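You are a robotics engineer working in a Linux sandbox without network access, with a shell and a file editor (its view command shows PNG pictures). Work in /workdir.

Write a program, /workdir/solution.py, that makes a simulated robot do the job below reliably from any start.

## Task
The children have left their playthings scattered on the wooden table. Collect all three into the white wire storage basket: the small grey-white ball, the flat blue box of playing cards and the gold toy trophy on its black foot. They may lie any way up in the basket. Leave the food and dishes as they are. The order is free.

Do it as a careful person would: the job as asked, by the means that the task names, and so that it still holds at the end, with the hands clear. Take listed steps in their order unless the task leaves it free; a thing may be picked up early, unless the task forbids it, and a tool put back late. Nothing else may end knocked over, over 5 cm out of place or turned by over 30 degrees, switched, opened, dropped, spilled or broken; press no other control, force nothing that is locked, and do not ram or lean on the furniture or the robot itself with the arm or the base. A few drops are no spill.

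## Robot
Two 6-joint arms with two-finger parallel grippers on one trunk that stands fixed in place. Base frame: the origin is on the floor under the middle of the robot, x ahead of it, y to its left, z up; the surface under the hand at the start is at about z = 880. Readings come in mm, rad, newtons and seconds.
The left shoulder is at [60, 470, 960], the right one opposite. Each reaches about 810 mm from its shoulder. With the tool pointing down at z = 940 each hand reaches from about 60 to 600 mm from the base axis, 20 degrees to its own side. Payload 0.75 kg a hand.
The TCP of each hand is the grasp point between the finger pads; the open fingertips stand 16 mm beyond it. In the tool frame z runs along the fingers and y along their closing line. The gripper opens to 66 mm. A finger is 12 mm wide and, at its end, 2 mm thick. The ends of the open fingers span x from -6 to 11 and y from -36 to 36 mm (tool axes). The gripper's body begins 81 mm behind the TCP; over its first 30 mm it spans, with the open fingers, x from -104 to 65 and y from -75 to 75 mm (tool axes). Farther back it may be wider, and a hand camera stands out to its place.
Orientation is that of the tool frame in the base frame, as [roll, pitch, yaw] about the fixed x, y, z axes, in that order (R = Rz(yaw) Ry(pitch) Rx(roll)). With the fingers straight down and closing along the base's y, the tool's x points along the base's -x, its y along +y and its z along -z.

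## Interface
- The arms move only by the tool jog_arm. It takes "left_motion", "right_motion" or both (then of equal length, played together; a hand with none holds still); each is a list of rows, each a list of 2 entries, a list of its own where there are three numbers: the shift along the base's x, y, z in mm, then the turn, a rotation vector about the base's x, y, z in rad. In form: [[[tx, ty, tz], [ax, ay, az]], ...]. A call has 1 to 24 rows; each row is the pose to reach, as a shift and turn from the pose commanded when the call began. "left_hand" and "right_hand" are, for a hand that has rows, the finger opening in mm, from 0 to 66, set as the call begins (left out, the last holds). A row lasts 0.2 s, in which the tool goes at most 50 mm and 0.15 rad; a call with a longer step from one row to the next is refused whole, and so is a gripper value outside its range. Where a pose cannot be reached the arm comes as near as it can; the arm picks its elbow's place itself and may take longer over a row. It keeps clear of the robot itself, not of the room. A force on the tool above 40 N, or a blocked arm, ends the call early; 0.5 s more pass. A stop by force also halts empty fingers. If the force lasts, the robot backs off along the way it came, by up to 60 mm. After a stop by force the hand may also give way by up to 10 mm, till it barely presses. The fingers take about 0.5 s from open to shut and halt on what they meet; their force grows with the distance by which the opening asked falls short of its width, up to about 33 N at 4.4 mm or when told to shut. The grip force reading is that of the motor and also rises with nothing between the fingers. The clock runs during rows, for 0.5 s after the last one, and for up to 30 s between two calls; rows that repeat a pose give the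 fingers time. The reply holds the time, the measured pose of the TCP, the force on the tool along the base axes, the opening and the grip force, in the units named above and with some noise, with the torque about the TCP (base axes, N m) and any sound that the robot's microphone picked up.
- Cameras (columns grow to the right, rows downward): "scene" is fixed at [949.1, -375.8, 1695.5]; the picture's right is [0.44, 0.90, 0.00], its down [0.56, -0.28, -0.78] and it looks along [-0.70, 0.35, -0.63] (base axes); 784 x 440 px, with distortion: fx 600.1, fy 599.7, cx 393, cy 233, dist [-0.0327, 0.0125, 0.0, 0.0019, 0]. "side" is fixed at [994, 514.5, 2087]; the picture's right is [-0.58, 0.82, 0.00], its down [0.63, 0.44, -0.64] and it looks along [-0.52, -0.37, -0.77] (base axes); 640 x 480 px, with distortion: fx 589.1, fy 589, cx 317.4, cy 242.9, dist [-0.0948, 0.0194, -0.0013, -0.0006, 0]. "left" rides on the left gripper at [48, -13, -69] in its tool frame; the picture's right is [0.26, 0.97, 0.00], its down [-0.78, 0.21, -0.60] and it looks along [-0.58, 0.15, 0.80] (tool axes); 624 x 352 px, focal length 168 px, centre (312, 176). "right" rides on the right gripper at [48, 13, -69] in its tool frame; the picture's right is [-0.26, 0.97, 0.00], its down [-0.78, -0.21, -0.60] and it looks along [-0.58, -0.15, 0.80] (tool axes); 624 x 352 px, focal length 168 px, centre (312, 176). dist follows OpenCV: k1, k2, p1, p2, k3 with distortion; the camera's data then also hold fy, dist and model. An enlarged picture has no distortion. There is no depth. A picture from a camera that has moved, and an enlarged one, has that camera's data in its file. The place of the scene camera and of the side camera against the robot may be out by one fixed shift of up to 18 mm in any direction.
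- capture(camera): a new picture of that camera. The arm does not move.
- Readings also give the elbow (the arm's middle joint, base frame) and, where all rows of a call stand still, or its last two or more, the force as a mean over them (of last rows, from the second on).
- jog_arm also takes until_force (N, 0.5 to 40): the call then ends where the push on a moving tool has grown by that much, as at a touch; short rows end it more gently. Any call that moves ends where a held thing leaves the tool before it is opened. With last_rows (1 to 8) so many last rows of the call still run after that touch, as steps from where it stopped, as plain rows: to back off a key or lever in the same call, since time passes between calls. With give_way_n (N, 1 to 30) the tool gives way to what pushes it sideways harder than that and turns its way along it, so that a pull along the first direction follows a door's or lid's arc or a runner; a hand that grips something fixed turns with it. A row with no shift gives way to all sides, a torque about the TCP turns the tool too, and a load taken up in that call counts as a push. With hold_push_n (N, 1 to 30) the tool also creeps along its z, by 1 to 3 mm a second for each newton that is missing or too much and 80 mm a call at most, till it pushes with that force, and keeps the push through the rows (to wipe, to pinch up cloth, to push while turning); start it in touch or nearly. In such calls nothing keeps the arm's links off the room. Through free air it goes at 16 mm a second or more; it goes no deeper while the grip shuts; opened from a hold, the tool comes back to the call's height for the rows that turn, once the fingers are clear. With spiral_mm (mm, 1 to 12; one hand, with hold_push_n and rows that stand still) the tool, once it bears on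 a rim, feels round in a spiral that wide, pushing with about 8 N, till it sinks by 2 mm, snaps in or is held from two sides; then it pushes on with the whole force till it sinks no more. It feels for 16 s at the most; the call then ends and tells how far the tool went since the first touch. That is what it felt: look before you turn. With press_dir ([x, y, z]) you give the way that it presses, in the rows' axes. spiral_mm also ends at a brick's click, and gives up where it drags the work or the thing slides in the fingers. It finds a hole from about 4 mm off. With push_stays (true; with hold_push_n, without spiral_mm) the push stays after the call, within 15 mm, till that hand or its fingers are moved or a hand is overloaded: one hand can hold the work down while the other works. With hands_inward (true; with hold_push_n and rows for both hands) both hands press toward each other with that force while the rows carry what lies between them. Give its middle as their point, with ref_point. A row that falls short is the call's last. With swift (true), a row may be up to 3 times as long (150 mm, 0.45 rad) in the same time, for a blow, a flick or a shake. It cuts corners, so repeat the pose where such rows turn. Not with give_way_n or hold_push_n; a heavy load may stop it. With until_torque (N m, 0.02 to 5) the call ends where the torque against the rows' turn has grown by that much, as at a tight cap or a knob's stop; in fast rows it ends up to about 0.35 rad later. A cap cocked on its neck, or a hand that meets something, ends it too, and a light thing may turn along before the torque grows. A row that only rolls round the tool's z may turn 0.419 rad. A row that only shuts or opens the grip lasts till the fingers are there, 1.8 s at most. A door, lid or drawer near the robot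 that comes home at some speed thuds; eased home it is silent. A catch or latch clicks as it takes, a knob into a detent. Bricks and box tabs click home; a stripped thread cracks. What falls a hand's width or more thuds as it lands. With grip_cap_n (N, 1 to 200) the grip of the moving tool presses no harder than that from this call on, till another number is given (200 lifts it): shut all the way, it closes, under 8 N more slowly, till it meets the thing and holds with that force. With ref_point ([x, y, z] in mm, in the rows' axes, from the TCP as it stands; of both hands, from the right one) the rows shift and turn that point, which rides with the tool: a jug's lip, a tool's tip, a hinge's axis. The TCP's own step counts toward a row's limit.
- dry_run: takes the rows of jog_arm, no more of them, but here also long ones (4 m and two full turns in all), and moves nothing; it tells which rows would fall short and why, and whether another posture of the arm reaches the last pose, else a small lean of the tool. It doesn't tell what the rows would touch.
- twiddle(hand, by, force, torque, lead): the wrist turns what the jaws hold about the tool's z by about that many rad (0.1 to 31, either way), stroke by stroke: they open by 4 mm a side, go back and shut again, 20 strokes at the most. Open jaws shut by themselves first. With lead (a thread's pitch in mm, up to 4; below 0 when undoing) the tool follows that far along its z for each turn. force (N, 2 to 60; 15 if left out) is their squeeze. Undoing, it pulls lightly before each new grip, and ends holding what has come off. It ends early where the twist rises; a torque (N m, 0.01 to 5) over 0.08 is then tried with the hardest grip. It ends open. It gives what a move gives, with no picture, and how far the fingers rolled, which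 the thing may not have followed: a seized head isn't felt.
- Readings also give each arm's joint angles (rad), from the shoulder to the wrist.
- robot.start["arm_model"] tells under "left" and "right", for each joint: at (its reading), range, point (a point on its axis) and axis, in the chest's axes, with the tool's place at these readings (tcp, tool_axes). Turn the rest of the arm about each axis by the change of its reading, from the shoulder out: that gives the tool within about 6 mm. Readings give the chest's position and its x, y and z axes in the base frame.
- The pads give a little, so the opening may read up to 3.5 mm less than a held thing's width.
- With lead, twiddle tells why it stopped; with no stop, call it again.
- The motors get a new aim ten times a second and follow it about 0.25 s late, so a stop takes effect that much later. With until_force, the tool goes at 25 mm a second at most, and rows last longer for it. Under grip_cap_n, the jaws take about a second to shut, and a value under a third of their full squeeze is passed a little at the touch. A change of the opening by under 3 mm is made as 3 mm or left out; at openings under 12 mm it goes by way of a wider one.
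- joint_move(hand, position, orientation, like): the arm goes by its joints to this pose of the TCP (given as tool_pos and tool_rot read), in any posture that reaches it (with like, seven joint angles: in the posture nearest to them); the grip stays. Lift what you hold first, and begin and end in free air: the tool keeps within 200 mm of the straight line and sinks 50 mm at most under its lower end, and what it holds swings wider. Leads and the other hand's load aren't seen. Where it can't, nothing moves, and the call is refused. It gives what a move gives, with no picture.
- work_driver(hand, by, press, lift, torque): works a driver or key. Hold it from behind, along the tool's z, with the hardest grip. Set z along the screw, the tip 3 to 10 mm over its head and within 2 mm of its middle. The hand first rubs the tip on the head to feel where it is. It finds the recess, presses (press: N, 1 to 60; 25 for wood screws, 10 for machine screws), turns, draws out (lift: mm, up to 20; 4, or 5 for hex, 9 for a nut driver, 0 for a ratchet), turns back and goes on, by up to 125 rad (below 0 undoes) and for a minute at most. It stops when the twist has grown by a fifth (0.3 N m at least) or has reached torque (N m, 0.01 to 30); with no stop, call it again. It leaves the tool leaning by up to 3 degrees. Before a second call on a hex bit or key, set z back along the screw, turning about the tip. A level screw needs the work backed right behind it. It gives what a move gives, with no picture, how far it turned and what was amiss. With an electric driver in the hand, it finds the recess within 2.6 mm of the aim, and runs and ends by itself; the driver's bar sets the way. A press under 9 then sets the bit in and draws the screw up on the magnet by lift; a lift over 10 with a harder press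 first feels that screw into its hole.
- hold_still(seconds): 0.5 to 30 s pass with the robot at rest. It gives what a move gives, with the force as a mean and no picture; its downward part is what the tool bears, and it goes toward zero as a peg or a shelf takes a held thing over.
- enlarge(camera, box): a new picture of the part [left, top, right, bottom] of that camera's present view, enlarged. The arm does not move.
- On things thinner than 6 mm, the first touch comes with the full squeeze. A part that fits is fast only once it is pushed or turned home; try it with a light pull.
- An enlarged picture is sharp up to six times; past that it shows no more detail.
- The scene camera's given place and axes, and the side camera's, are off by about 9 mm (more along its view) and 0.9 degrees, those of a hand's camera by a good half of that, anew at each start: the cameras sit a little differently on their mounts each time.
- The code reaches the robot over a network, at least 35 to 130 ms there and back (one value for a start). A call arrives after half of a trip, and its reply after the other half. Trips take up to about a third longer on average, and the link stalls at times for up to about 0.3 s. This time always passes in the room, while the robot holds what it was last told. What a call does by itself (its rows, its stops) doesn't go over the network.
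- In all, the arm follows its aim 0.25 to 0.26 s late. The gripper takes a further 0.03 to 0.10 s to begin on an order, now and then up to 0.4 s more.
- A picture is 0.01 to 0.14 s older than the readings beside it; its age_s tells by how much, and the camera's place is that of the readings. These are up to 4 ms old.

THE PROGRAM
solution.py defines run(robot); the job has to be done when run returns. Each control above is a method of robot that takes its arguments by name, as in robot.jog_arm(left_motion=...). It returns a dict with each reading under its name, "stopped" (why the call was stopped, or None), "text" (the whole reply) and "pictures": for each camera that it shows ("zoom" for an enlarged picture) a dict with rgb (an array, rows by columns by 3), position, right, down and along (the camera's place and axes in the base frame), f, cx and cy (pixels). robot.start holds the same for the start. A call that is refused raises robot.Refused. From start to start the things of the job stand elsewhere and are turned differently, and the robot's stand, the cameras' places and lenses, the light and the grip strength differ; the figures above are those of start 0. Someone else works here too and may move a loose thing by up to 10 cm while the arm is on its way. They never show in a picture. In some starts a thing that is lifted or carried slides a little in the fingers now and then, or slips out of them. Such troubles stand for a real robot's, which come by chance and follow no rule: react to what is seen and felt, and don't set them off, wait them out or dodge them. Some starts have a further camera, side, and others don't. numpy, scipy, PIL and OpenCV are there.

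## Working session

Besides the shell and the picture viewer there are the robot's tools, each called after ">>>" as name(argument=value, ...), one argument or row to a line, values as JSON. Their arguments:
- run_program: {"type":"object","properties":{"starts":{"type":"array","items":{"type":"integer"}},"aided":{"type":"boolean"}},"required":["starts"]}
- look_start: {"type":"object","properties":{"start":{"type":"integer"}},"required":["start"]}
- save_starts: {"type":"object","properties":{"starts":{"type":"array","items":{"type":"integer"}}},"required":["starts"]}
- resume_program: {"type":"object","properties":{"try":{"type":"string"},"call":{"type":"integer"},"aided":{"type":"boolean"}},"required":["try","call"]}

Start 0 reads:
clock: 0.0
left_tool_pos: [300.6, 470.0, 1158.3]
left_tool_rot: [3.14, -0.003, 3.141]
left_wrist_force: [0.3, 0.2, -0.1]
left_torque: [0.0, -0.05, -0.03]
left_width: 65.9
left_grip_force: 0.1
left_joint angles: [0.002, -0.337, 0.0, 1.585, -0.002, 1.899, 0.0]
left_elbow: [17.2, 470.0, 1263.1]
right_tool_pos: [300.6, -470.4, 1158.5]
right_tool_rot: [-3.14, -0.004, 3.136]
right_wrist_force: [0.3, 0.3, 0.6]
right_torque: [-0.03, 0.08, 0.01]
right_width: 65.9
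right_grip_force: 0.1
right_joint angles: [0.0, -0.337, 0.0, 1.585, -0.002, 1.899, 0.003]
right_elbow: [17.0, -470.0, 1263.1]
chest position: [-0.0, -0.1, 960.2]
chest axes: [[1.0, 0.0, 0.0], [0.0, 1.0, 0.0], [0.0, 0.0, 1.0]]
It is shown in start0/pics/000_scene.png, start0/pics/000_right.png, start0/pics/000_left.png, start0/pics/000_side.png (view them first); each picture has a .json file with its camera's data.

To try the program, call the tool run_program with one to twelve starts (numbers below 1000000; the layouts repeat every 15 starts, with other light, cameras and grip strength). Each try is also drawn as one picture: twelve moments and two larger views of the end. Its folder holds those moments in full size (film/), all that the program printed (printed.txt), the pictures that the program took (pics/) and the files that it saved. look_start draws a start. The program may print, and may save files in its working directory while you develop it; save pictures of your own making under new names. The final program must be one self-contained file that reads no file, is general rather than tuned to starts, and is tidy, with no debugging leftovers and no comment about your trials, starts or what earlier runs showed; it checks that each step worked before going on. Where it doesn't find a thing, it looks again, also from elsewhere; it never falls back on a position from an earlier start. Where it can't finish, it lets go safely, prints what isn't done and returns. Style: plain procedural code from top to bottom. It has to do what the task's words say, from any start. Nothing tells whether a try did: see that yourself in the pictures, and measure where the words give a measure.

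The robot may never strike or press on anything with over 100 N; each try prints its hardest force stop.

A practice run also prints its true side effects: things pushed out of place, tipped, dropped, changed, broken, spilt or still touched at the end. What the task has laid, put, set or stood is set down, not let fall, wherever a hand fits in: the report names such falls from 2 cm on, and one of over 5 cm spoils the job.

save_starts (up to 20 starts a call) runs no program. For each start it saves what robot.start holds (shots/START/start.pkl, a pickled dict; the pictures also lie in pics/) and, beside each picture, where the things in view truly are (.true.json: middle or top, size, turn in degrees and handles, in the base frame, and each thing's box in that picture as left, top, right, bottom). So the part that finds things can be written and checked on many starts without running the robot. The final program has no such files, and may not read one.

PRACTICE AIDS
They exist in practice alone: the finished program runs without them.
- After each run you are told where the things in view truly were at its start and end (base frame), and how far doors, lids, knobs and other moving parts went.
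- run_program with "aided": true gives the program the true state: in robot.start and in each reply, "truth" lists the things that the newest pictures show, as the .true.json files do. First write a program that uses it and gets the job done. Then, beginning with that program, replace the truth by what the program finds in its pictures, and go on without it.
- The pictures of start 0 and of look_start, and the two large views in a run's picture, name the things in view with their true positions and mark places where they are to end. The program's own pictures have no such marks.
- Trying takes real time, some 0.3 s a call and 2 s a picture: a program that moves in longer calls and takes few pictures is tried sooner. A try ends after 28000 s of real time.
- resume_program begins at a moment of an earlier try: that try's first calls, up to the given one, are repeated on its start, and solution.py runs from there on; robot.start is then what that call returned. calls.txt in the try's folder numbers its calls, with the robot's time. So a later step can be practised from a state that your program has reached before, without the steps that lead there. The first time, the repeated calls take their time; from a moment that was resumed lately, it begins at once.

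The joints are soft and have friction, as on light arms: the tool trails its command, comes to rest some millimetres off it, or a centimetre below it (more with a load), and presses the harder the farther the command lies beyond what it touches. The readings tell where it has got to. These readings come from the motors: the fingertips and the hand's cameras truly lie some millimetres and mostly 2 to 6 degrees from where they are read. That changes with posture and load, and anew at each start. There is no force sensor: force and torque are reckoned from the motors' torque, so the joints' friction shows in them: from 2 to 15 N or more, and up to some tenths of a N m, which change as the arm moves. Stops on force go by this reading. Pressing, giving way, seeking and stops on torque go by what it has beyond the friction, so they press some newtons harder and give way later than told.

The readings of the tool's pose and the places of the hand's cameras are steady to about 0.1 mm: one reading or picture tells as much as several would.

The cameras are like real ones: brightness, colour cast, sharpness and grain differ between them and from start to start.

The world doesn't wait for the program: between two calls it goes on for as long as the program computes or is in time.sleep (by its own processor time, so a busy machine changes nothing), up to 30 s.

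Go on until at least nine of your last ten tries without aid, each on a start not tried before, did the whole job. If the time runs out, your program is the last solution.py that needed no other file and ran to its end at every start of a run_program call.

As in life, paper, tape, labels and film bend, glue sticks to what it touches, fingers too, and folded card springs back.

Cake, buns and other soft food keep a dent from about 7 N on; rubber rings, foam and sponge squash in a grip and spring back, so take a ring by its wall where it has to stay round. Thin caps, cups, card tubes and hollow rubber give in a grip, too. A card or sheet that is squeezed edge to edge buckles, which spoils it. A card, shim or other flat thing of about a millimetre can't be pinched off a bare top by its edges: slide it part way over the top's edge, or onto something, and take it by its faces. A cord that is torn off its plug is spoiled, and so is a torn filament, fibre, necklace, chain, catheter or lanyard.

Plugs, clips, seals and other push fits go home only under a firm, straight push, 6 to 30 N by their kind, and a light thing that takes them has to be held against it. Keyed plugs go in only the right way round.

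```bash
cd /workdir && ls -laR . | head -50 && cat start0/pics/*.json; nproc; free -g; python3 -c "import sys,numpy,scipy,cv2,PIL;print(sys.version,numpy.__version__,scipy.__version__,cv2.__version__,PIL.__version__)"; pip list 2>/dev/null
```

```text
.:
total 16
drwxr-xr-x  4 agent agent 4096 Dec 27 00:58 .
drwxr-xr-x 22 root  root  4096 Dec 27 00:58 ..
drwxr-xr-x  2 agent agent 4096 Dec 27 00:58 pics
drwxr-xr-x  3 agent agent 4096 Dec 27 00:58 start0

./pics:
total 8
drwxr-xr-x 2 agent agent 4096 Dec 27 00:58 .
drwxr-xr-x 4 agent agent 4096 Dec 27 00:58 ..

./start0:
total 12
drwxr-xr-x 3 agent agent 4096 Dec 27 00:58 .
drwxr-xr-x 4 agent agent 4096 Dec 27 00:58 ..
drwxr-xr-x 2 agent agent 4096 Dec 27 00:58 pics

./start0/pics:
total 1676
drwxr-xr-x 2 agent agent   4096 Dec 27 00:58 .
drwxr-xr-x 3 agent agent   4096 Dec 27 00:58 ..
-rw-r--r-- 1 agent agent    195 Jan  1  1970 000_left.json
-rw-r--r-- 1 agent agent 338596 Jan  1  1970 000_left.png
-rw-r--r-- 1 agent agent    199 Jan  1  1970 000_right.json
-rw-r--r-- 1 agent agent 354971 Jan  1  1970 000_right.png
-rw-r--r-- 1 agent agent    269 Jan  1  1970 000_scene.json
-rw-r--r-- 1 agent agent 483597 Jan  1  1970 000_scene.png
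-rw-r--r-- 1 agent agent    274 Jan  1  1970 000_side.json
-rw-r--r-- 1 agent agent 504281 Jan  1  1970 000_side.png
{"position": [251.7, 456.3, 1227.8], "right": [-0.2571, 0.9664, 0.0039], "down": [0.7788, 0.2048, 0.593], "along": [0.5722, 0.1555, -0.8052], "f": 168.4, "cx": 312.0, "cy": 176.0, "age_s": 0.033}{"position": [253.0, -457.7, 1227.6], "right": [0.2609, 0.9653, -0.0018], "down": [0.7781, -0.2091, 0.5924], "along": [0.5715, -0.1559, -0.8057], "f": 168.4, "cx": 312.0, "cy": 176.0, "age_s": 0.043}{"position": [949.1, -375.8, 1695.5], "right": [0.4436, 0.8962, 0.0], "down": [0.563, -0.2787, -0.778], "along": [-0.6973, 0.3451, -0.6282], "f": 600.1, "cx": 393.0, "cy": 233.0, "fy": 599.7, "dist": [-0.0327, 0.0125, 0.0, 0.0019, 0], "model": "radial", "age_s": 0.104}{"position": [994.0, 514.5, 2087.0], "right": [-0.5788, 0.8155, 0.0], "down": [0.6264, 0.4446, -0.6403], "along": [-0.5222, -0.3706, -0.7681], "f": 589.1, "cx": 317.4, "cy": 242.9, "fy": 589.0, "dist": [-0.0948, 0.0194, -0.0013, -0.0006, 0], "model": "radial", "age_s": 0.1}2
               total        used        free      shared  buff/cache   available
Mem:               3           0           3           0           0           3
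Swap:              0           0           0
3.13.15 (main, Aug  5 2026, 12:25:43) [GCC 15.3.0] 2.3.5 1.16.1 4.12.0 12.3.0
```

View /workdir/start0/pics/000_scene.png

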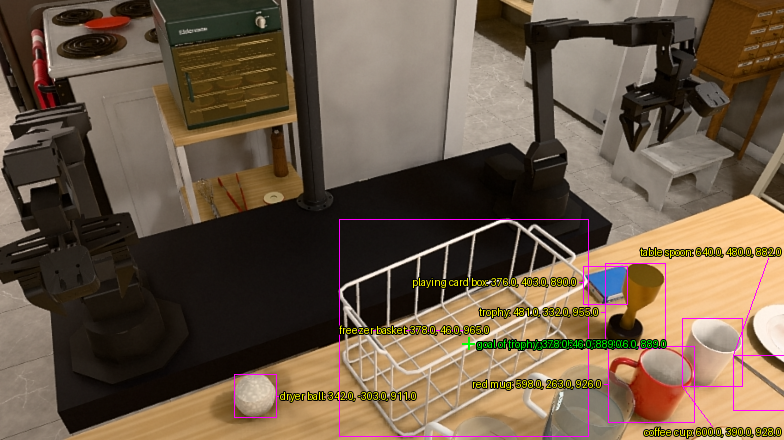

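View /workdir/start0/pics/000_side.png

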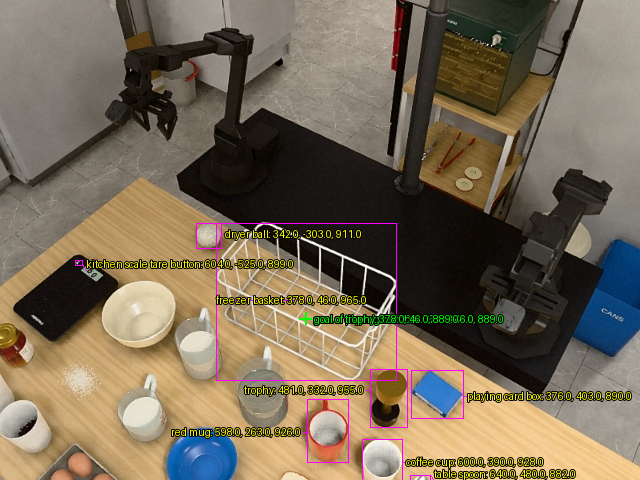

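View /workdir/start0/pics/000_left.png

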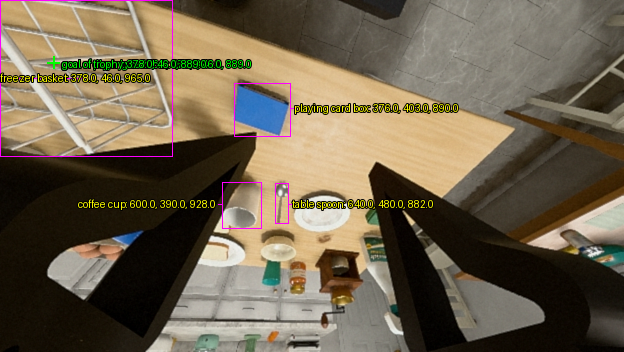

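View /workdir/start0/pics/000_right.png

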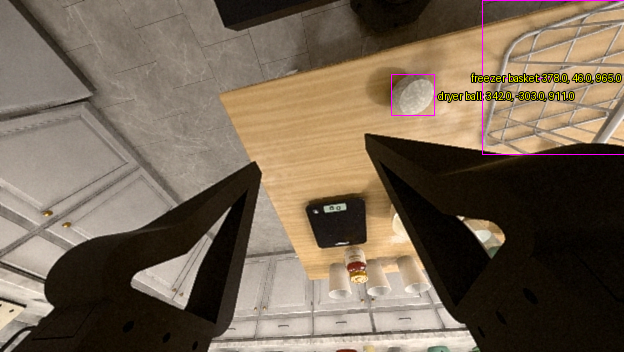

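>>> save_starts(
  starts=[0,1,2,3,4,5,6,7,8,9,10,11,12,13,14,15,16,17,18,19],
)

```text
shots/0: start.pkl, pics/000_scene.true.json, pics/000_right.true.json, pics/000_left.true.json, pics/000_side.true.json
shots/1: start.pkl, pics/000_scene.true.json, pics/000_right.true.json, pics/000_left.true.json, pics/000_side.true.json
shots/2: start.pkl, pics/000_scene.true.json, pics/000_right.true.json, pics/000_left.true.json, pics/000_side.true.json
shots/3: start.pkl, pics/000_scene.true.json, pics/000_right.true.json, pics/000_left.true.json, pics/000_side.true.json
shots/4: start.pkl, pics/000_scene.true.json, pics/000_right.true.json, pics/000_left.true.json, pics/000_side.true.json
shots/5: start.pkl, pics/000_scene.true.json, pics/000_right.true.json, pics/000_left.true.json, pics/000_side.true.json
shots/6: start.pkl, pics/000_scene.true.json, pics/000_right.true.json, pics/000_left.true.json, pics/000_side.true.json
shots/7: start.pkl, pics/000_scene.true.json, pics/000_right.true.json, pics/000_left.true.json, pics/000_side.true.json
shots/8: start.pkl, pics/000_scene.true.json, pics/000_right.true.json, pics/000_left.true.json, pics/000_side.true.json
shots/9: start.pkl, pics/000_scene.true.json, pics/000_right.true.json, pics/000_left.true.json, pics/000_side.true.json
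shots/10: start.pkl, pics/000_scene.true.json, pics/000_right.true.json, pics/000_left.true.json, pics/000_side.true.json
shots/11: start.pkl, pics/000_scene.true.json, pics/000_right.true.json, pics/000_left.true.json, pics/000_side.true.json
shots/12: start.pkl, pics/000_scene.true.json, pics/000_right.true.json, pics/000_left.true.json, pics/000_side.true.json
shots/13: start.pkl, pics/000_scene.true.json, pics/000_right.true.json, pics/000_left.true.json, pics/000_side.true.json
shots/14: start.pkl, pics/000_scene.true.json, pics/000_right.true.json, pics/000_left.true.json, pics/000_side.true.json
shots/15: start.pkl, pics/000_scene.true.json, pics/000_right.true.json, pics/000_left.true.json, pics/000_side.true.json
shots/16: start.pkl, pics/000_scene.true.json, pics/000_right.true.json, pics/000_left.true.json, pics/000_side.true.json
shots/17: start.pkl, pics/000_scene.true.json, pics/000_right.true.json, pics/000_left.true.json, pics/000_side.true.json
shots/18: start.pkl, pics/000_scene.true.json, pics/000_right.true.json, pics/000_left.true.json, pics/000_side.true.json
shots/19: start.pkl, pics/000_scene.true.json, pics/000_right.true.json, pics/000_left.true.json, pics/000_side.true.json
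```

```bash
cd /workdir && ls shots/0 shots/0/pics && cat shots/0/pics/000_scene.true.json && echo && cat shots/0/pics/000_side.true.json && python3 -c "
import pickle
s=pickle.load(open('shots/0/start.pkl','rb'))
for k,v in s.items():
    if k=='pictures':
        for c,p in v.items(): print(c,{a:(b if a!='rgb' else b.shape) for a,b in p.items()})
    else: print(k,':',v)
"
```

```text
shots/0:
pics
start.pkl

shots/0/pics:
000_left.json
000_left.png
000_left.true.json
000_right.json
000_right.png
000_right.true.json
000_scene.json
000_scene.png
000_scene.true.json
000_side.json
000_side.png
000_side.true.json
{"time_s": 0.0, "things": [{"name": "dryer ball", "centre": [342.0, -303.0, 911.0], "size": [65.0, 65.0, 62.0], "yaw": 163.0, "tilt": 0, "foot_top_z": [880.0, 942.0], "box": [234, 374, 276, 417]}, {"name": "freezer basket", "centre": [378.0, 46.0, 965.0], "size": [206.0, 392.0, 170.0], "yaw": 6.0, "tilt": 0, "foot_top_z": [880.0, 1050.0], "box": [339, 219, 588, 436]}, {"name": "playing card box", "centre": [376.0, 403.0, 890.0], "size": [65.0, 90.0, 20.0], "yaw": -6.0, "tilt": 0, "foot_top_z": [880.0, 900.0], "box": [583, 266, 627, 304]}, {"name": "trophy", "centre": [481.0, 332.0, 955.0], "size": [60.0, 60.0, 150.0], "yaw": -136.0, "tilt": 0, "foot_top_z": [880.0, 1030.0], "box": [605, 263, 665, 348]}, {"name": "coffee cup", "centre": [600.0, 390.0, 928.0], "size": [76.0, 74.0, 95.0], "yaw": 90.0, "tilt": 0, "foot_top_z": [880.0, 975.0], "box": [682, 318, 742, 386]}, {"name": "kitchen scale tare button", "centre": [604.0, -525.0, 899.0], "handles": [[604.0, -525.0, 901.0]], "moves": "slides", "axis": [0.0, 0.0, -1.0], "now": -0.0, "shut_open": [0.0, 2.0]}, {"name": "table spoon", "centre": [640.0, 480.0, 882.0], "size": [24.0, 180.0, 5.0], "yaw": 95.0, "tilt":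 0, "foot_top_z": [880.0, 885.0], "box": [733, 355, 804, 410]}, {"name": "red mug", "centre": [598.0, 263.0, 926.0], "size": [94.0, 102.0, 92.0], "yaw": -90.0, "tilt": 0, "foot_top_z": [880.0, 972.0], "handles": [[556.0, 225.0, 932.0]], "box": [608, 346, 694, 422]}]}
{"time_s": 0.0, "things": [{"name": "dryer ball", "centre": [342.0, -303.0, 911.0], "size": [65.0, 65.0, 62.0], "yaw": 163.0, "tilt": 0, "foot_top_z": [880.0, 942.0], "box": [196, 223, 221, 248]}, {"name": "freezer basket", "centre": [378.0, 46.0, 965.0], "size": [206.0, 392.0, 170.0], "yaw": 6.0, "tilt": 0, "foot_top_z": [880.0, 1050.0], "box": [216, 223, 396, 380]}, {"name": "playing card box", "centre": [376.0, 403.0, 890.0], "size": [65.0, 90.0, 20.0], "yaw": -6.0, "tilt": 0, "foot_top_z": [880.0, 900.0], "box": [411, 370, 463, 418]}, {"name": "trophy", "centre": [481.0, 332.0, 955.0], "size": [60.0, 60.0, 150.0], "yaw": -136.0, "tilt": 0, "foot_top_z": [880.0, 1030.0], "box": [370, 369, 407, 427]}, {"name": "coffee cup", "centre": [600.0, 390.0, 928.0], "size": [76.0, 74.0, 95.0], "yaw": 90.0, "tilt": 0, "foot_top_z": [880.0, 975.0], "box": [362, 439, 402, 489]}, {"name": "kitchen scale tare button", "centre": [604.0, -525.0, 899.0], "handles": [[604.0, -525.0, 901.0]], "moves": "slides", "axis": [0.0, 0.0, -1.0], "now": -0.0, "shut_open": [0.0, 2.0], "box": [75, 260, 82, 265]}, {"name": "table spoon", "centre": [640.0, 480.0, 882.0], "size": [24.0, 180.0, 5.0], "yaw": 95.0, "tilt": 0, "foot_top_z": [880.0, 885.0], "box": [410, 475, 430, 493]}, {"name": "red mug", "centre": [598.0, 263.0, 926.0], "size": [94.0, 102.0, 92.0], "yaw": -90.0, "tilt": 0, "foot_top_z": [880.0, 972.0], "handles": [[556.0, 225.0, 932.0]], "box": [307, 399, 348, 462]}]}stopped : None
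text : clock: 0.0
left_tool_pos: [300.6, 470.0, 1158.3]
left_tool_rot: [3.14, -0.003, 3.141]
left_wrist_force: [0.3, 0.2, -0.1]
left_torque: [0.0, -0.05, -0.03]
left_width: 65.9
left_grip_force: 0.1
left_joint angles: [0.002, -0.337, 0.0, 1.585, -0.002, 1.899, 0.0]
left_elbow: [17.2, 470.0, 1263.1]
right_tool_pos: [300.6, -470.4, 1158.5]
right_tool_rot: [-3.14, -0.004, 3.136]
right_wrist_force: [0.3, 0.3, 0.6]
right_torque: [-0.03, 0.08, 0.01]
right_width: 65.9
right_grip_force: 0.1
right_joint angles: [0.0, -0.337, 0.0, 1.585, -0.002, 1.899, 0.003]
right_elbow: [17.0, -470.0, 1263.1]
chest position: [-0.0, -0.1, 960.2]
chest axes: [[1.0, 0.0, 0.0], [0.0, 1.0, 0.0], [0.0, 0.0, 1.0]]
clock : 0.0
left_tool_pos : [300.6, 470.0, 1158.3]
left_tool_rot : [3.14, -0.003, 3.141]
left_wrist_force : [0.3, 0.2, -0.1]
left_torque : [0.0, -0.05, -0.03]
left_width : 65.9
left_grip_force : 0.1
left_joint angles : [0.002, -0.337, 0.0, 1.585, -0.002, 1.899, 0.0]
left_elbow : [17.2, 470.0, 1263.1]
right_tool_pos : [300.6, -470.4, 1158.5]
right_tool_rot : [-3.14, -0.004, 3.136]
right_wrist_force : [0.3, 0.3, 0.6]
right_torque : [-0.03, 0.08, 0.01]
right_width : 65.9
right_grip_force : 0.1
right_joint angles : [0.0, -0.337, 0.0, 1.585, -0.002, 1.899, 0.003]
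right_elbow : [17.0, -470.0, 1263.1]
chest position : [-0.0, -0.1, 960.2]
chest axes : [[1.0, 0.0, 0.0], [0.0, 1.0, 0.0], [0.0, 0.0, 1.0]]
scene {'position': array([ 949.1, -375.8, 1695.5]), 'right': array([0.4436, 0.8962, 0.    ]), 'down': array([ 0.563 , -0.2787, -0.778 ]), 'along': array([-0.6973,  0.3451, -0.6282]), 'f': 600.1, 'cx': 393.0, 'cy': 233.0, 'fy': 599.7, 'dist': array([-0.0327,  0.0125,  0.    ,  0.0019,  0.    ]), 'model': 'radial', 'age_s': 0.104, 'rgb': (440, 784, 3)}
right {'position': array([ 253. , -457.7, 1227.6]), 'right': array([ 0.2609,  0.9653, -0.0018]), 'down': array([ 0.7781, -0.2091,  0.5924]), 'along': array([ 0.5715, -0.1559, -0.8057]), 'f': 168.4, 'cx': 312.0, 'cy': 176.0, 'age_s': 0.043, 'rgb': (352, 624, 3)}
left {'position': array([ 251.7,  456.3, 1227.8]), 'right': array([-0.2571,  0.9664,  0.0039]), 'down': array([0.7788, 0.2048, 0.593 ]), 'along': array([ 0.5722,  0.1555, -0.8052]), 'f': 168.4, 'cx': 312.0, 'cy': 176.0, 'age_s': 0.033, 'rgb': (352, 624, 3)}
side {'position': array([ 994. ,  514.5, 2087. ]), 'right': array([-0.5788,  0.8155,  0.    ]), 'down': array([ 0.6264,  0.4446, -0.6403]), 'along': array([-0.5222, -0.3706, -0.7681]), 'f': 589.1, 'cx': 317.4, 'cy': 242.9, 'fy': 589.0, 'dist': array([-0.0948,  0.0194, -0.0013, -0.0006,  0.    ]), 'model': 'radial', 'age_s': 0.1, 'rgb': (480, 640, 3)}
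arm_model : {'left': {'at': [0.0014, -0.33737, 0.0, 1.58441, -0.00192, 1.89892, 0.00087], 'range': [[-3.05433, 3.05433], [-1.81514, 1.22173], [0.0, 0.0], [0.03491, 3.10669], [-3.05433, 3.05433], [-1.8326, 2.19911], [-3.05433, 3.05433]], 'point': [[60.0, 470.0, -48.1], [60.0, 470.0, 0.0], [60.0, 470.0, 0.0], [16.9, 470.1, 302.8], [206.5, 469.8, 366.4], [301.3, 469.6, 398.3], [300.8, 469.8, 293.5]], 'axis': [[0.0, 0.0, -1.0], [0.0015, 1.0, 0.0], [0.0, 0.0, 0.0], [0.0015, 1.0, 0.0], [-0.948, 0.0014, -0.3182], [0.0008, 1.0, 0.0018], [0.0043, -0.0018, 1.0]], 'slides': [False, False, False, False, False, False, False], 'tcp': [300.5, 470.0, 198.5], 'tool_axes': [[-1.0, -0.0008, 0.0035], [-0.0008, 1.0, 0.0018], [-0.0035, 0.0018, -1.0]]}, 'right': {'at': [-0.0007, -0.33702, 0.0, 1.58389, -0.00122, 1.89962, 0.00332], 'range': [[-3.05433, 3.05433], [-1.81514, 1.22173], [0.0, 0.0], [0.03491, 3.10669], [-3.05433, 3.05433], [-1.8326, 2.19911], [-3.05433, 3.05433]], 'point': [[60.0, -470.0, -48.0], [60.0, -470.0, 0.0], [60.0, -470.0, 0.0], [17.0, -470.0, 302.8], [206.6, -470.1, 366.5], [301.4, -470.2, 398.3], [300.9, -470.3, 293.6]], 'axis': [[0.0, 0.0, 1.0], [0.0007, 1.0, 0.0], [0.0, 0.0, 0.0], [0.0007, 1.0, 0.0], [0.948, -0.0007, 0.3183], [0.0011, 1.0, -0.0011], [-0.0049, -0.0011, -1.0]], 'slides': [False, False, False, False, False, False, False], 'tcp': [300.5, -470.4, 198.6], 'tool_axes': [[-1.0, 0.0051, 0.0041], [0.0051, 1.0, -0.0011], [-0.0041, -0.0011, -1.0]]}}
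```

```bash
cd /workdir && python3 -c "
import pickle,json,glob
for i in range(20):
    s=pickle.load(open(f'shots/{i}/start.pkl','rb'))
    print(i,list(s['pictures']),s['left_tool_pos'],s['right_tool_pos'],s['chest position'] if 'chest position' in s else None)
    for c in ('scene','side'):
        if c in s['pictures']:
            p=s['pictures'][c]; print('   ',c,p['position'],p['along'],p['f'],p['rgb'].shape)
"
```

```text
0 ['scene', 'right', 'left', 'side'] [300.6, 470.0, 1158.3] [300.6, -470.4, 1158.5] [-0.0, -0.1, 960.2]
    scene [ 949.1 -375.8 1695.5] [-0.6973  0.3451 -0.6282] 600.1 (440, 784, 3)
    side [ 994.   514.5 2087. ] [-0.5222 -0.3706 -0.7681] 589.1 (480, 640, 3)
1 ['scene', 'right', 'left', 'side'] [300.5, 470.1, 1158.1] [300.5, -469.7, 1157.9] [0.1, -0.1, 959.8]
    scene [ 789.1 -274.9 1842.9] [-0.4945  0.217  -0.8417] 527.8 (440, 784, 3)
    side [ 175.4  524.8 1843.9] [ 0.1425 -0.5726 -0.8074] 476.2 (480, 640, 3)
2 ['scene', 'right', 'left', 'side'] [274.1, 316.7, 1238.2] [300.6, -469.7, 1157.8] [-0.0, -0.0, 960.0]
    scene [1025.    92.  1736.3] [-0.7657 -0.0446 -0.6417] 583.3 (440, 784, 3)
    side [ 530.2  721.6 1716.7] [-0.2419 -0.6291 -0.7387] 431.6 (480, 640, 3)
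3 ['scene', 'right', 'left', 'side'] [300.1, 470.5, 1158.5] [300.3, -469.8, 1158.7] [0.1, -0.1, 960.0]
    scene [ 983.9 -693.2 2040.4] [-0.5132  0.4179 -0.7497] 600.1 (440, 784, 3)
    side [ 637.1  868.4 2040.9] [-0.2461 -0.6341 -0.7331] 576.5 (480, 640, 3)
4 ['scene', 'right', 'left', 'side'] [300.1, 469.3, 1158.1] [300.7, -470.2, 1158.2] [0.1, -0.0, 960.0]
    scene [-264.4  505.6 1677. ] [ 0.584  -0.5342 -0.6112] 551.6 (440, 784, 3)
    side [1027.4   34.8 1686.9] [-0.8046 -0.0295 -0.5931] 467.9 (480, 640, 3)
5 ['scene', 'right', 'left', 'side'] [300.1, 470.2, 1158.2] [300.7, -470.2, 1158.2] [-0.0, 0.1, 959.9]
    scene [1264.7  501.9 1797.4] [-0.7528 -0.3654 -0.5476] 600.1 (440, 784, 3)
    side [1052.6 -241.4 1614.5] [-0.7895  0.1993 -0.5804] 476.0 (480, 640, 3)
6 ['scene', 'right', 'left', 'side'] [300.2, 470.5, 1158.1] [300.6, -469.9, 1158.2] [-0.1, 0.1, 960.1]
    scene [ 125.2  528.  1823.7] [ 0.1697 -0.5697 -0.8041] 468.6 (440, 784, 3)
    side [ 531.2 -536.1 1822.6] [-0.2433  0.484  -0.8406] 461.0 (480, 640, 3)
7 ['scene', 'right', 'left', 'side'] [300.2, 470.3, 1157.9] [300.3, -470.0, 1158.3] [-0.0, 0.1, 959.9]
    scene [ 897.3 -276.4 1728.4] [-0.672   0.2385 -0.7011] 583.0 (440, 784, 3)
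    side [-228.4  539.5 1623.9] [ 0.5568 -0.6073 -0.5667] 527.7 (480, 640, 3)
8 ['scene', 'right', 'left', 'side'] [300.1, 470.2, 1158.6] [300.3, -469.7, 1158.7] [-0.1, -0.1, 959.9]
    scene [1234.5  -76.7 2030.5] [-0.6984  0.0691 -0.7124] 600.1 (440, 784, 3)
    side [ 760.8 -501.2 1781.4] [-0.3976  0.4829 -0.7802] 483.3 (480, 640, 3)
9 ['scene', 'right', 'left', 'side'] [300.5, 470.4, 1158.3] [300.6, -469.9, 1158.5] [0.0, 0.0, 959.9]
    scene [1012.  -187.7 1730.7] [-0.7073  0.2017 -0.6775] 540.4 (440, 784, 3)
    side [1349.1 -809.6 2184.1] [-0.5882  0.4654 -0.6614] 589.1 (480, 640, 3)
10 ['scene', 'right', 'left', 'side'] [300.3, 469.7, 1157.6] [300.7, -470.1, 1158.7] [0.1, -0.1, 960.0]
    scene [1031.5 -349.2 1611.9] [-0.7816  0.2975 -0.5483] 600.1 (440, 784, 3)
    side [1059.8  273.6 1612.5] [-0.8134 -0.2417 -0.5292] 476.3 (480, 640, 3)
11 ['scene', 'right', 'left', 'side'] [300.3, 470.2, 1158.3] [300.5, -470.4, 1158.4] [0.0, -0.1, 960.0]
    scene [ 873.5  131.4 1816.1] [-0.6247 -0.1118 -0.7728] 588.3 (440, 784, 3)
    side [ 735.3  694.2 2080.4] [-0.3547 -0.5036 -0.7878] 589.1 (480, 640, 3)
12 ['scene', 'right', 'left', 'side'] [300.3, 469.6, 1157.8] [300.5, -470.6, 1158.0] [-0.0, -0.1, 960.1]
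    scene [ 850.7  238.9 1910. ] [-0.5361 -0.1881 -0.8229] 600.1 (440, 784, 3)
    side [ 695.4 -757.4 2129. ] [-0.2954  0.5231 -0.7995] 589.1 (480, 640, 3)
13 ['scene', 'right', 'left', 'side'] [300.6, 470.4, 1157.9] [300.4, -470.1, 1158.9] [-0.0, 0.1, 960.0]
    scene [ 975.4 -106.6 1847. ] [-0.6629  0.1039 -0.7415] 600.1 (440, 784, 3)
    side [ 194.4 -634.6 1831. ] [ 0.1333  0.6643 -0.7355] 553.3 (480, 640, 3)
14 ['scene', 'right', 'left', 'side'] [285.0, 306.7, 1237.3] [300.7, -470.7, 1158.8] [0.1, -0.1, 960.0]
    scene [ 584.4  788.2 1603.3] [-0.3131 -0.7106 -0.6301] 441.4 (440, 784, 3)
    side [1475.4  572.3 2229.4] [-0.6729 -0.3153 -0.6691] 589.1 (480, 640, 3)
15 ['scene', 'right', 'left', 'side'] [300.5, 469.9, 1157.8] [300.5, -470.4, 1158.7] [0.2, -0.2, 959.9]
    scene [ 981.2 -247.5 1728.9] [-0.7344  0.2201 -0.6421] 600.1 (440, 784, 3)
    side [ 697.5  418.8 1869.3] [-0.421  -0.3794 -0.8239] 481.2 (480, 640, 3)
16 ['scene', 'right', 'left', 'side'] [300.5, 470.1, 1158.2] [300.8, -469.7, 1158.3] [-0.1, 0.0, 960.1]
    scene [ 838.4 -324.3 1785.1] [-0.5367  0.2873 -0.7934] 507.1 (440, 784, 3)
    side [  46.9 -440.3 1865. ] [ 0.31    0.4216 -0.8521] 507.0 (480, 640, 3)
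17 ['scene', 'right', 'left', 'side'] [287.6, 304.0, 1237.3] [300.5, -469.5, 1158.1] [-0.0, 0.0, 960.1]
    scene [1093.4  258.  1593.3] [-0.8354 -0.1932 -0.5145] 600.1 (440, 784, 3)
    side [ 388.1  724.6 1747.2] [-0.0961 -0.6337 -0.7676] 413.4 (480, 640, 3)
18 ['scene', 'right', 'left', 'side'] [300.3, 470.3, 1158.7] [300.2, -469.8, 1158.8] [0.0, -0.1, 960.0]
    scene [ 905.7 -559.7 1664.4] [-0.628   0.4288 -0.6494] 497.1 (440, 784, 3)
    side [-162.5  360.5 1901.4] [ 0.4328 -0.3707 -0.8218] 476.0 (480, 640, 3)
19 ['scene', 'right', 'left', 'side'] [300.2, 469.2, 1158.1] [300.8, -470.3, 1158.2] [0.0, -0.2, 960.2]
    scene [ 887.4 -270.3 1783. ] [-0.6389  0.2374 -0.7317] 581.4 (440, 784, 3)
    side [ 537.6  558.4 1828.1] [-0.278  -0.5438 -0.7918] 450.9 (480, 640, 3)
```

```bash
cd /workdir && mkdir -p tmp && cat > tools.py <<'E'
import pickle,json,glob,numpy as np,cv2
def load(i): return pickle.load(open(f'shots/{i}/start.pkl','rb'))
def truth(i):
    d={}
    for f in glob.glob(f'shots/{i}/pics/*.true.json'):
        for t in json.load(open(f))['things']: d[t['name']]=t
    return d
def grid(ims,cols,w,h):
    rows=(len(ims)+cols-1)//cols
    o=np.zeros((rows*h,cols*w,3),np.uint8)
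    for k,im in enumerate(ims):
        s=min(w/im.shape[1],h/im.shape[0]); r=cv2.resize(im,None,fx=s,fy=s,interpolation=cv2.INTER_AREA if s<1 else cv2.INTER_CUBIC)
        r=r[:h,:w]
        o[(k//cols)*h:(k//cols)*h+r.shape[0],(k%cols)*w:(k%cols)*w+r.shape[1]]=r
    return o
def save(n,im): cv2.imwrite(n,np.ascontiguousarray(im[...,::-1]))
E
python3 -c "
from tools import *
for i in range(20):
    t=truth(i)
    print(i)
    for n,v in t.items():
        if n in('dryer ball','freezer basket','playing card box','trophy') : print('   ',n,v['centre'],v.get('size'),v.get('yaw'),v.get('tilt'),v.get('foot_top_z'))
    print('      others',[(n,v['centre']) for n,v in t.items() if n not in('dryer ball','freezer basket','playing card box','trophy')])
for k in range(0,15,3):
    ims=[]
    for i in range(k,k+3):
        s=load(i)
        for c in('scene','side'):
            im=s['pictures'][c]['rgb'].copy(); cv2.putText(im,f'{i} {c}',(5,20),0,0.7,(255,255,0),2); ims.append(im)
    save(f'tmp/ov{k}.png',grid(ims,2,784,480))
"
```

```text
0
    dryer ball [342.0, -303.0, 911.0] [65.0, 65.0, 62.0] 163.0 0 [880.0, 942.0]
    freezer basket [378.0, 46.0, 965.0] [206.0, 392.0, 170.0] 6.0 0 [880.0, 1050.0]
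    playing card box [376.0, 403.0, 890.0] [65.0, 90.0, 20.0] -6.0 0 [880.0, 900.0]
    trophy [481.0, 332.0, 955.0] [60.0, 60.0, 150.0] -136.0 0 [880.0, 1030.0]
      others [('coffee cup', [600.0, 390.0, 928.0]), ('kitchen scale tare button', [604.0, -525.0, 899.0]), ('table spoon', [640.0, 480.0, 882.0]), ('red mug', [598.0, 263.0, 926.0])]
1
    dryer ball [443.0, -366.0, 911.0] [65.0, 65.0, 62.0] 83.0 0 [880.0, 942.0]
    freezer basket [405.0, -100.0, 965.0] [206.0, 392.0, 170.0] -180.0 0 [880.0, 1050.0]
    playing card box [376.0, 210.0, 890.0] [65.0, 90.0, 20.0] 61.0 0 [880.0, 900.0]
    trophy [382.0, 306.0, 955.0] [60.0, 60.0, 150.0] -84.0 0 [880.0, 1030.0]
      others [('mixing bowl', [630.0, -400.0, 918.0]), ('used plate', [640.0, 460.0, 891.0]), ('table sponge', [600.0, 650.0, 896.0]), ('table spoon', [640.0, 330.0, 882.0]), ('coffee cup', [600.0, 240.0, 928.0])]
2
    dryer ball [358.0, -269.0, 911.0] [65.0, 65.0, 62.0] 68.0 0 [880.0, 942.0]
    freezer basket [405.0, 50.0, 965.0] [206.0, 392.0, 170.0] -180.0 0 [880.0, 1050.0]
    playing card box [362.0, 332.0, 890.0] [65.0, 90.0, 20.0] -64.0 0 [880.0, 900.0]
    trophy [428.0, 481.0, 955.0] [60.0, 60.0, 150.0] 152.0 0 [880.0, 1030.0]
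      others [('kitchen scale tare button', [604.0, -525.0, 899.0])]
3
    dryer ball [385.0, -481.0, 911.0] [65.0, 65.0, 62.0] -27.0 0 [880.0, 942.0]
    freezer basket [374.0, -84.0, 965.0] [206.0, 392.0, 170.0] -168.0 0 [880.0, 1050.0]
    playing card box [314.0, 364.0, 890.0] [65.0, 90.0, 20.0] 23.0 0 [880.0, 900.0]
    trophy [428.0, 340.0, 955.0] [60.0, 60.0, 150.0] 45.0 0 [880.0, 1030.0]
      others [('coffee cup', [600.0, 290.0, 928.0]), ('mixing bowl', [630.0, -350.0, 918.0]), ('table spoon', [640.0, 380.0, 882.0]), ('used plate', [640.0, 510.0, 891.0])]
4
    dryer ball [345.0, -416.0, 911.0] [65.0, 65.0, 62.0] -79.0 0 [880.0, 942.0]
    freezer basket [369.0, -41.0, 965.0] [206.0, 392.0, 170.0] 9.0 0 [880.0, 1050.0]
    playing card box [322.0, 262.0, 890.0] [65.0, 90.0, 20.0] -108.0 0 [880.0, 900.0]
    trophy [452.0, 333.0, 955.0] [60.0, 60.0, 150.0] -44.0 0 [880.0, 1030.0]
      others [('coffee cup', [600.0, 340.0, 928.0]), ('kitchen scale tare button', [604.0, -575.0, 899.0]), ('table spoon', [640.0, 430.0, 882.0]), ('used plate', [640.0, 560.0, 891.0]), ('mixing bowl', [630.0, -300.0, 918.0])]
5
    dryer ball [451.0, -387.0, 911.0] [65.0, 65.0, 62.0] 73.0 0 [880.0, 942.0]
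    freezer basket [405.0, -50.0, 965.0] [206.0, 392.0, 170.0] -180.0 0 [880.0, 1050.0]
    playing card box [336.0, 374.0, 890.0] [65.0, 90.0, 20.0] -141.0 0 [880.0, 900.0]
    trophy [366.0, 266.0, 955.0] [60.0, 60.0, 150.0] 175.0 0 [880.0, 1030.0]
      others [('coffee cup', [600.0, 290.0, 928.0]), ('kitchen scale tare button', [604.0, -625.0, 899.0]), ('mixing bowl', [630.0, -350.0, 918.0]), ('table spoon', [640.0, 380.0, 882.0]), ('used plate', [640.0, 510.0, 891.0])]
6
    dryer ball [350.0, -370.0, 911.0] [65.0, 65.0, 62.0] -108.0 0 [880.0, 942.0]
    freezer basket [455.0, -50.0, 965.0] [206.0, 392.0, 170.0] -180.0 0 [880.0, 1050.0]
    playing card box [353.0, 322.0, 890.0] [65.0, 90.0, 20.0] -180.0 0 [880.0, 900.0]
    trophy [428.0, 216.0, 955.0] [60.0, 60.0, 150.0] 97.0 0 [880.0, 1030.0]
      others []
7
    dryer ball [358.0, -390.0, 911.0] [65.0, 65.0, 62.0] 92.0 0 [880.0, 942.0]
    freezer basket [405.0, -50.0, 965.0] [206.0, 392.0, 170.0] -180.0 0 [880.0, 1050.0]
    playing card box [316.0, 242.0, 890.0] [65.0, 90.0, 20.0] -62.0 0 [880.0, 900.0]
    trophy [440.0, 255.0, 955.0] [60.0, 60.0, 150.0] 8.0 0 [880.0, 1030.0]
      others [('coffee cup', [600.0, 290.0, 928.0]), ('table spoon', [640.0, 380.0, 882.0]), ('mixing bowl', [630.0, -350.0, 918.0]), ('used plate', [640.0, 510.0, 891.0])]
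8
    dryer ball [494.0, -290.0, 911.0] [65.0, 65.0, 62.0] -107.0 0 [880.0, 942.0]
    freezer basket [377.0, 16.0, 965.0] [206.0, 392.0, 170.0] 9.0 0 [880.0, 1050.0]
    playing card box [482.0, 338.0, 890.0] [65.0, 90.0, 20.0] -177.0 0 [880.0, 900.0]
    trophy [510.0, 434.0, 955.0] [60.0, 60.0, 150.0] 3.0 0 [880.0, 1030.0]
      others [('coffee cup', [600.0, 340.0, 928.0]), ('kitchen scale tare button', [604.0, -575.0, 899.0]), ('table spoon', [640.0, 430.0, 882.0]), ('used plate', [640.0, 560.0, 891.0]), ('mixing bowl', [630.0, -300.0, 918.0])]
9
    dryer ball [484.0, -246.0, 911.0] [65.0, 65.0, 62.0] 131.0 0 [880.0, 942.0]
    freezer basket [364.0, 67.0, 965.0] [206.0, 392.0, 170.0] -171.0 0 [880.0, 1050.0]
    playing card box [354.0, 395.0, 890.0] [65.0, 90.0, 20.0] -56.0 0 [880.0, 900.0]
    trophy [487.0, 458.0, 955.0] [60.0, 60.0, 150.0] 116.0 0 [880.0, 1030.0]
      others [('coffee cup', [600.0, 390.0, 928.0]), ('kitchen scale tare button', [604.0, -525.0, 899.0]), ('table spoon', [640.0, 480.0, 882.0]), ('red mug', [598.0, 263.0, 926.0])]
10
    dryer ball [339.0, -446.0, 911.0] [65.0, 65.0, 62.0] 5.0 0 [880.0, 942.0]
    freezer basket [374.0, -62.0, 965.0] [206.0, 392.0, 170.0] -1.0 0 [880.0, 1050.0]
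    playing card box [317.0, 359.0, 890.0] [65.0, 90.0, 20.0] 13.0 0 [880.0, 900.0]
    trophy [492.0, 271.0, 955.0] [60.0, 60.0, 150.0] 74.0 0 [880.0, 1030.0]
      others [('coffee cup', [600.0, 290.0, 928.0]), ('mixing bowl', [630.0, -350.0, 918.0]), ('table spoon', [640.0, 380.0, 882.0]), ('used plate', [640.0, 510.0, 891.0])]
11
    dryer ball [327.0, -314.0, 911.0] [65.0, 65.0, 62.0] -107.0 0 [880.0, 942.0]
    freezer basket [405.0, 0.0, 965.0] [206.0, 392.0, 170.0] -180.0 0 [880.0, 1050.0]
    playing card box [363.0, 377.0, 890.0] [65.0, 90.0, 20.0] -106.0 0 [880.0, 900.0]
    trophy [469.0, 366.0, 955.0] [60.0, 60.0, 150.0] 60.0 0 [880.0, 1030.0]
      others [('coffee cup', [600.0, 340.0, 928.0]), ('kitchen scale tare button', [604.0, -575.0, 899.0]), ('table spoon', [640.0, 430.0, 882.0]), ('used plate', [640.0, 560.0, 891.0]), ('mixing bowl', [630.0, -300.0, 918.0])]
12
    dryer ball [436.0, -297.0, 911.0] [65.0, 65.0, 62.0] -100.0 0 [880.0, 942.0]
    freezer basket [455.0, 0.0, 965.0] [206.0, 392.0, 170.0] -180.0 0 [880.0, 1050.0]
    playing card box [388.0, 433.0, 890.0] [65.0, 90.0, 20.0] 17.0 0 [880.0, 900.0]
    trophy [380.0, 317.0, 955.0] [60.0, 60.0, 150.0] -172.0 0 [880.0, 1030.0]
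      others [('coffee cup', [650.0, 340.0, 928.0])]
13
    dryer ball [438.0, -217.0, 911.0] [65.0, 65.0, 62.0] 42.0 0 [880.0, 942.0]
    freezer basket [405.0, 50.0, 965.0] [206.0, 392.0, 170.0] -180.0 0 [880.0, 1050.0]
    playing card box [367.0, 473.0, 890.0] [65.0, 90.0, 20.0] 121.0 0 [880.0, 900.0]
    trophy [495.0, 314.0, 955.0] [60.0, 60.0, 150.0] -172.0 0 [880.0, 1030.0]
      others [('coffee cup', [600.0, 390.0, 928.0]), ('table spoon', [640.0, 480.0, 882.0]), ('red mug', [598.0, 263.0, 926.0])]
14
    dryer ball [421.0, -368.0, 911.0] [65.0, 65.0, 62.0] -109.0 0 [880.0, 942.0]
    freezer basket [370.0, 67.0, 965.0] [206.0, 392.0, 170.0] 170.0 0 [880.0, 1050.0]
    playing card box [346.0, 368.0, 890.0] [65.0, 90.0, 20.0] 104.0 0 [880.0, 900.0]
    trophy [486.0, 478.0, 955.0] [60.0, 60.0, 150.0] 91.0 0 [880.0, 1030.0]
      others [('kitchen scale tare button', [604.0, -525.0, 899.0])]
15
    dryer ball [342.0, -303.0, 911.0] [65.0, 65.0, 62.0] 163.0 0 [880.0, 942.0]
    freezer basket [378.0, 46.0, 965.0] [206.0, 392.0, 170.0] 6.0 0 [880.0, 1050.0]
    playing card box [376.0, 403.0, 890.0] [65.0, 90.0, 20.0] -6.0 0 [880.0, 900.0]
    trophy [481.0, 332.0, 955.0] [60.0, 60.0, 150.0] -136.0 0 [880.0, 1030.0]
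      others [('coffee cup', [600.0, 390.0, 928.0]), ('kitchen scale tare button', [604.0, -525.0, 899.0]), ('table spoon', [640.0, 480.0, 882.0]), ('red mug', [598.0, 263.0, 926.0])]
16
    dryer ball [443.0, -366.0, 911.0] [65.0, 65.0, 62.0] 83.0 0 [880.0, 942.0]
    freezer basket [405.0, -100.0, 965.0] [206.0, 392.0, 170.0] -180.0 0 [880.0, 1050.0]
    playing card box [376.0, 210.0, 890.0] [65.0, 90.0, 20.0] 61.0 0 [880.0, 900.0]
    trophy [382.0, 306.0, 955.0] [60.0, 60.0, 150.0] -84.0 0 [880.0, 1030.0]
      others [('mixing bowl', [630.0, -400.0, 918.0]), ('used plate', [640.0, 460.0, 891.0]), ('table sponge', [600.0, 650.0, 896.0]), ('table spoon', [640.0, 330.0, 882.0]), ('coffee cup', [600.0, 240.0, 928.0]), ('kitchen scale tare button', [604.0, -675.0, 899.0])]
17
    dryer ball [358.0, -269.0, 911.0] [65.0, 65.0, 62.0] 68.0 0 [880.0, 942.0]
    freezer basket [405.0, 50.0, 965.0] [206.0, 392.0, 170.0] -180.0 0 [880.0, 1050.0]
    playing card box [362.0, 332.0, 890.0] [65.0, 90.0, 20.0] -64.0 0 [880.0, 900.0]
    trophy [428.0, 481.0, 955.0] [60.0, 60.0, 150.0] 152.0 0 [880.0, 1030.0]
      others [('red mug', [598.0, 263.0, 926.0])]
18
    dryer ball [385.0, -481.0, 911.0] [65.0, 65.0, 62.0] -27.0 0 [880.0, 942.0]
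    freezer basket [374.0, -84.0, 965.0] [206.0, 392.0, 170.0] -168.0 0 [880.0, 1050.0]
    playing card box [314.0, 364.0, 890.0] [65.0, 90.0, 20.0] 23.0 0 [880.0, 900.0]
    trophy [428.0, 340.0, 955.0] [60.0, 60.0, 150.0] 45.0 0 [880.0, 1030.0]
      others [('coffee cup', [600.0, 290.0, 928.0]), ('mixing bowl', [630.0, -350.0, 918.0]), ('table spoon', [640.0, 380.0, 882.0]), ('used plate', [640.0, 510.0, 891.0])]
19
    dryer ball [345.0, -416.0, 911.0] [65.0, 65.0, 62.0] -79.0 0 [880.0, 942.0]
    freezer basket [369.0, -41.0, 965.0] [206.0, 392.0, 170.0] 9.0 0 [880.0, 1050.0]
    playing card box [322.0, 262.0, 890.0] [65.0, 90.0, 20.0] -108.0 0 [880.0, 900.0]
    trophy [452.0, 333.0, 955.0] [60.0, 60.0, 150.0] -44.0 0 [880.0, 1030.0]
      others [('coffee cup', [600.0, 340.0, 928.0]), ('kitchen scale tare button', [604.0, -575.0, 899.0]), ('table spoon', [640.0, 430.0, 882.0]), ('used plate', [640.0, 560.0, 891.0]), ('mixing bowl', [630.0, -300.0, 918.0])]
```

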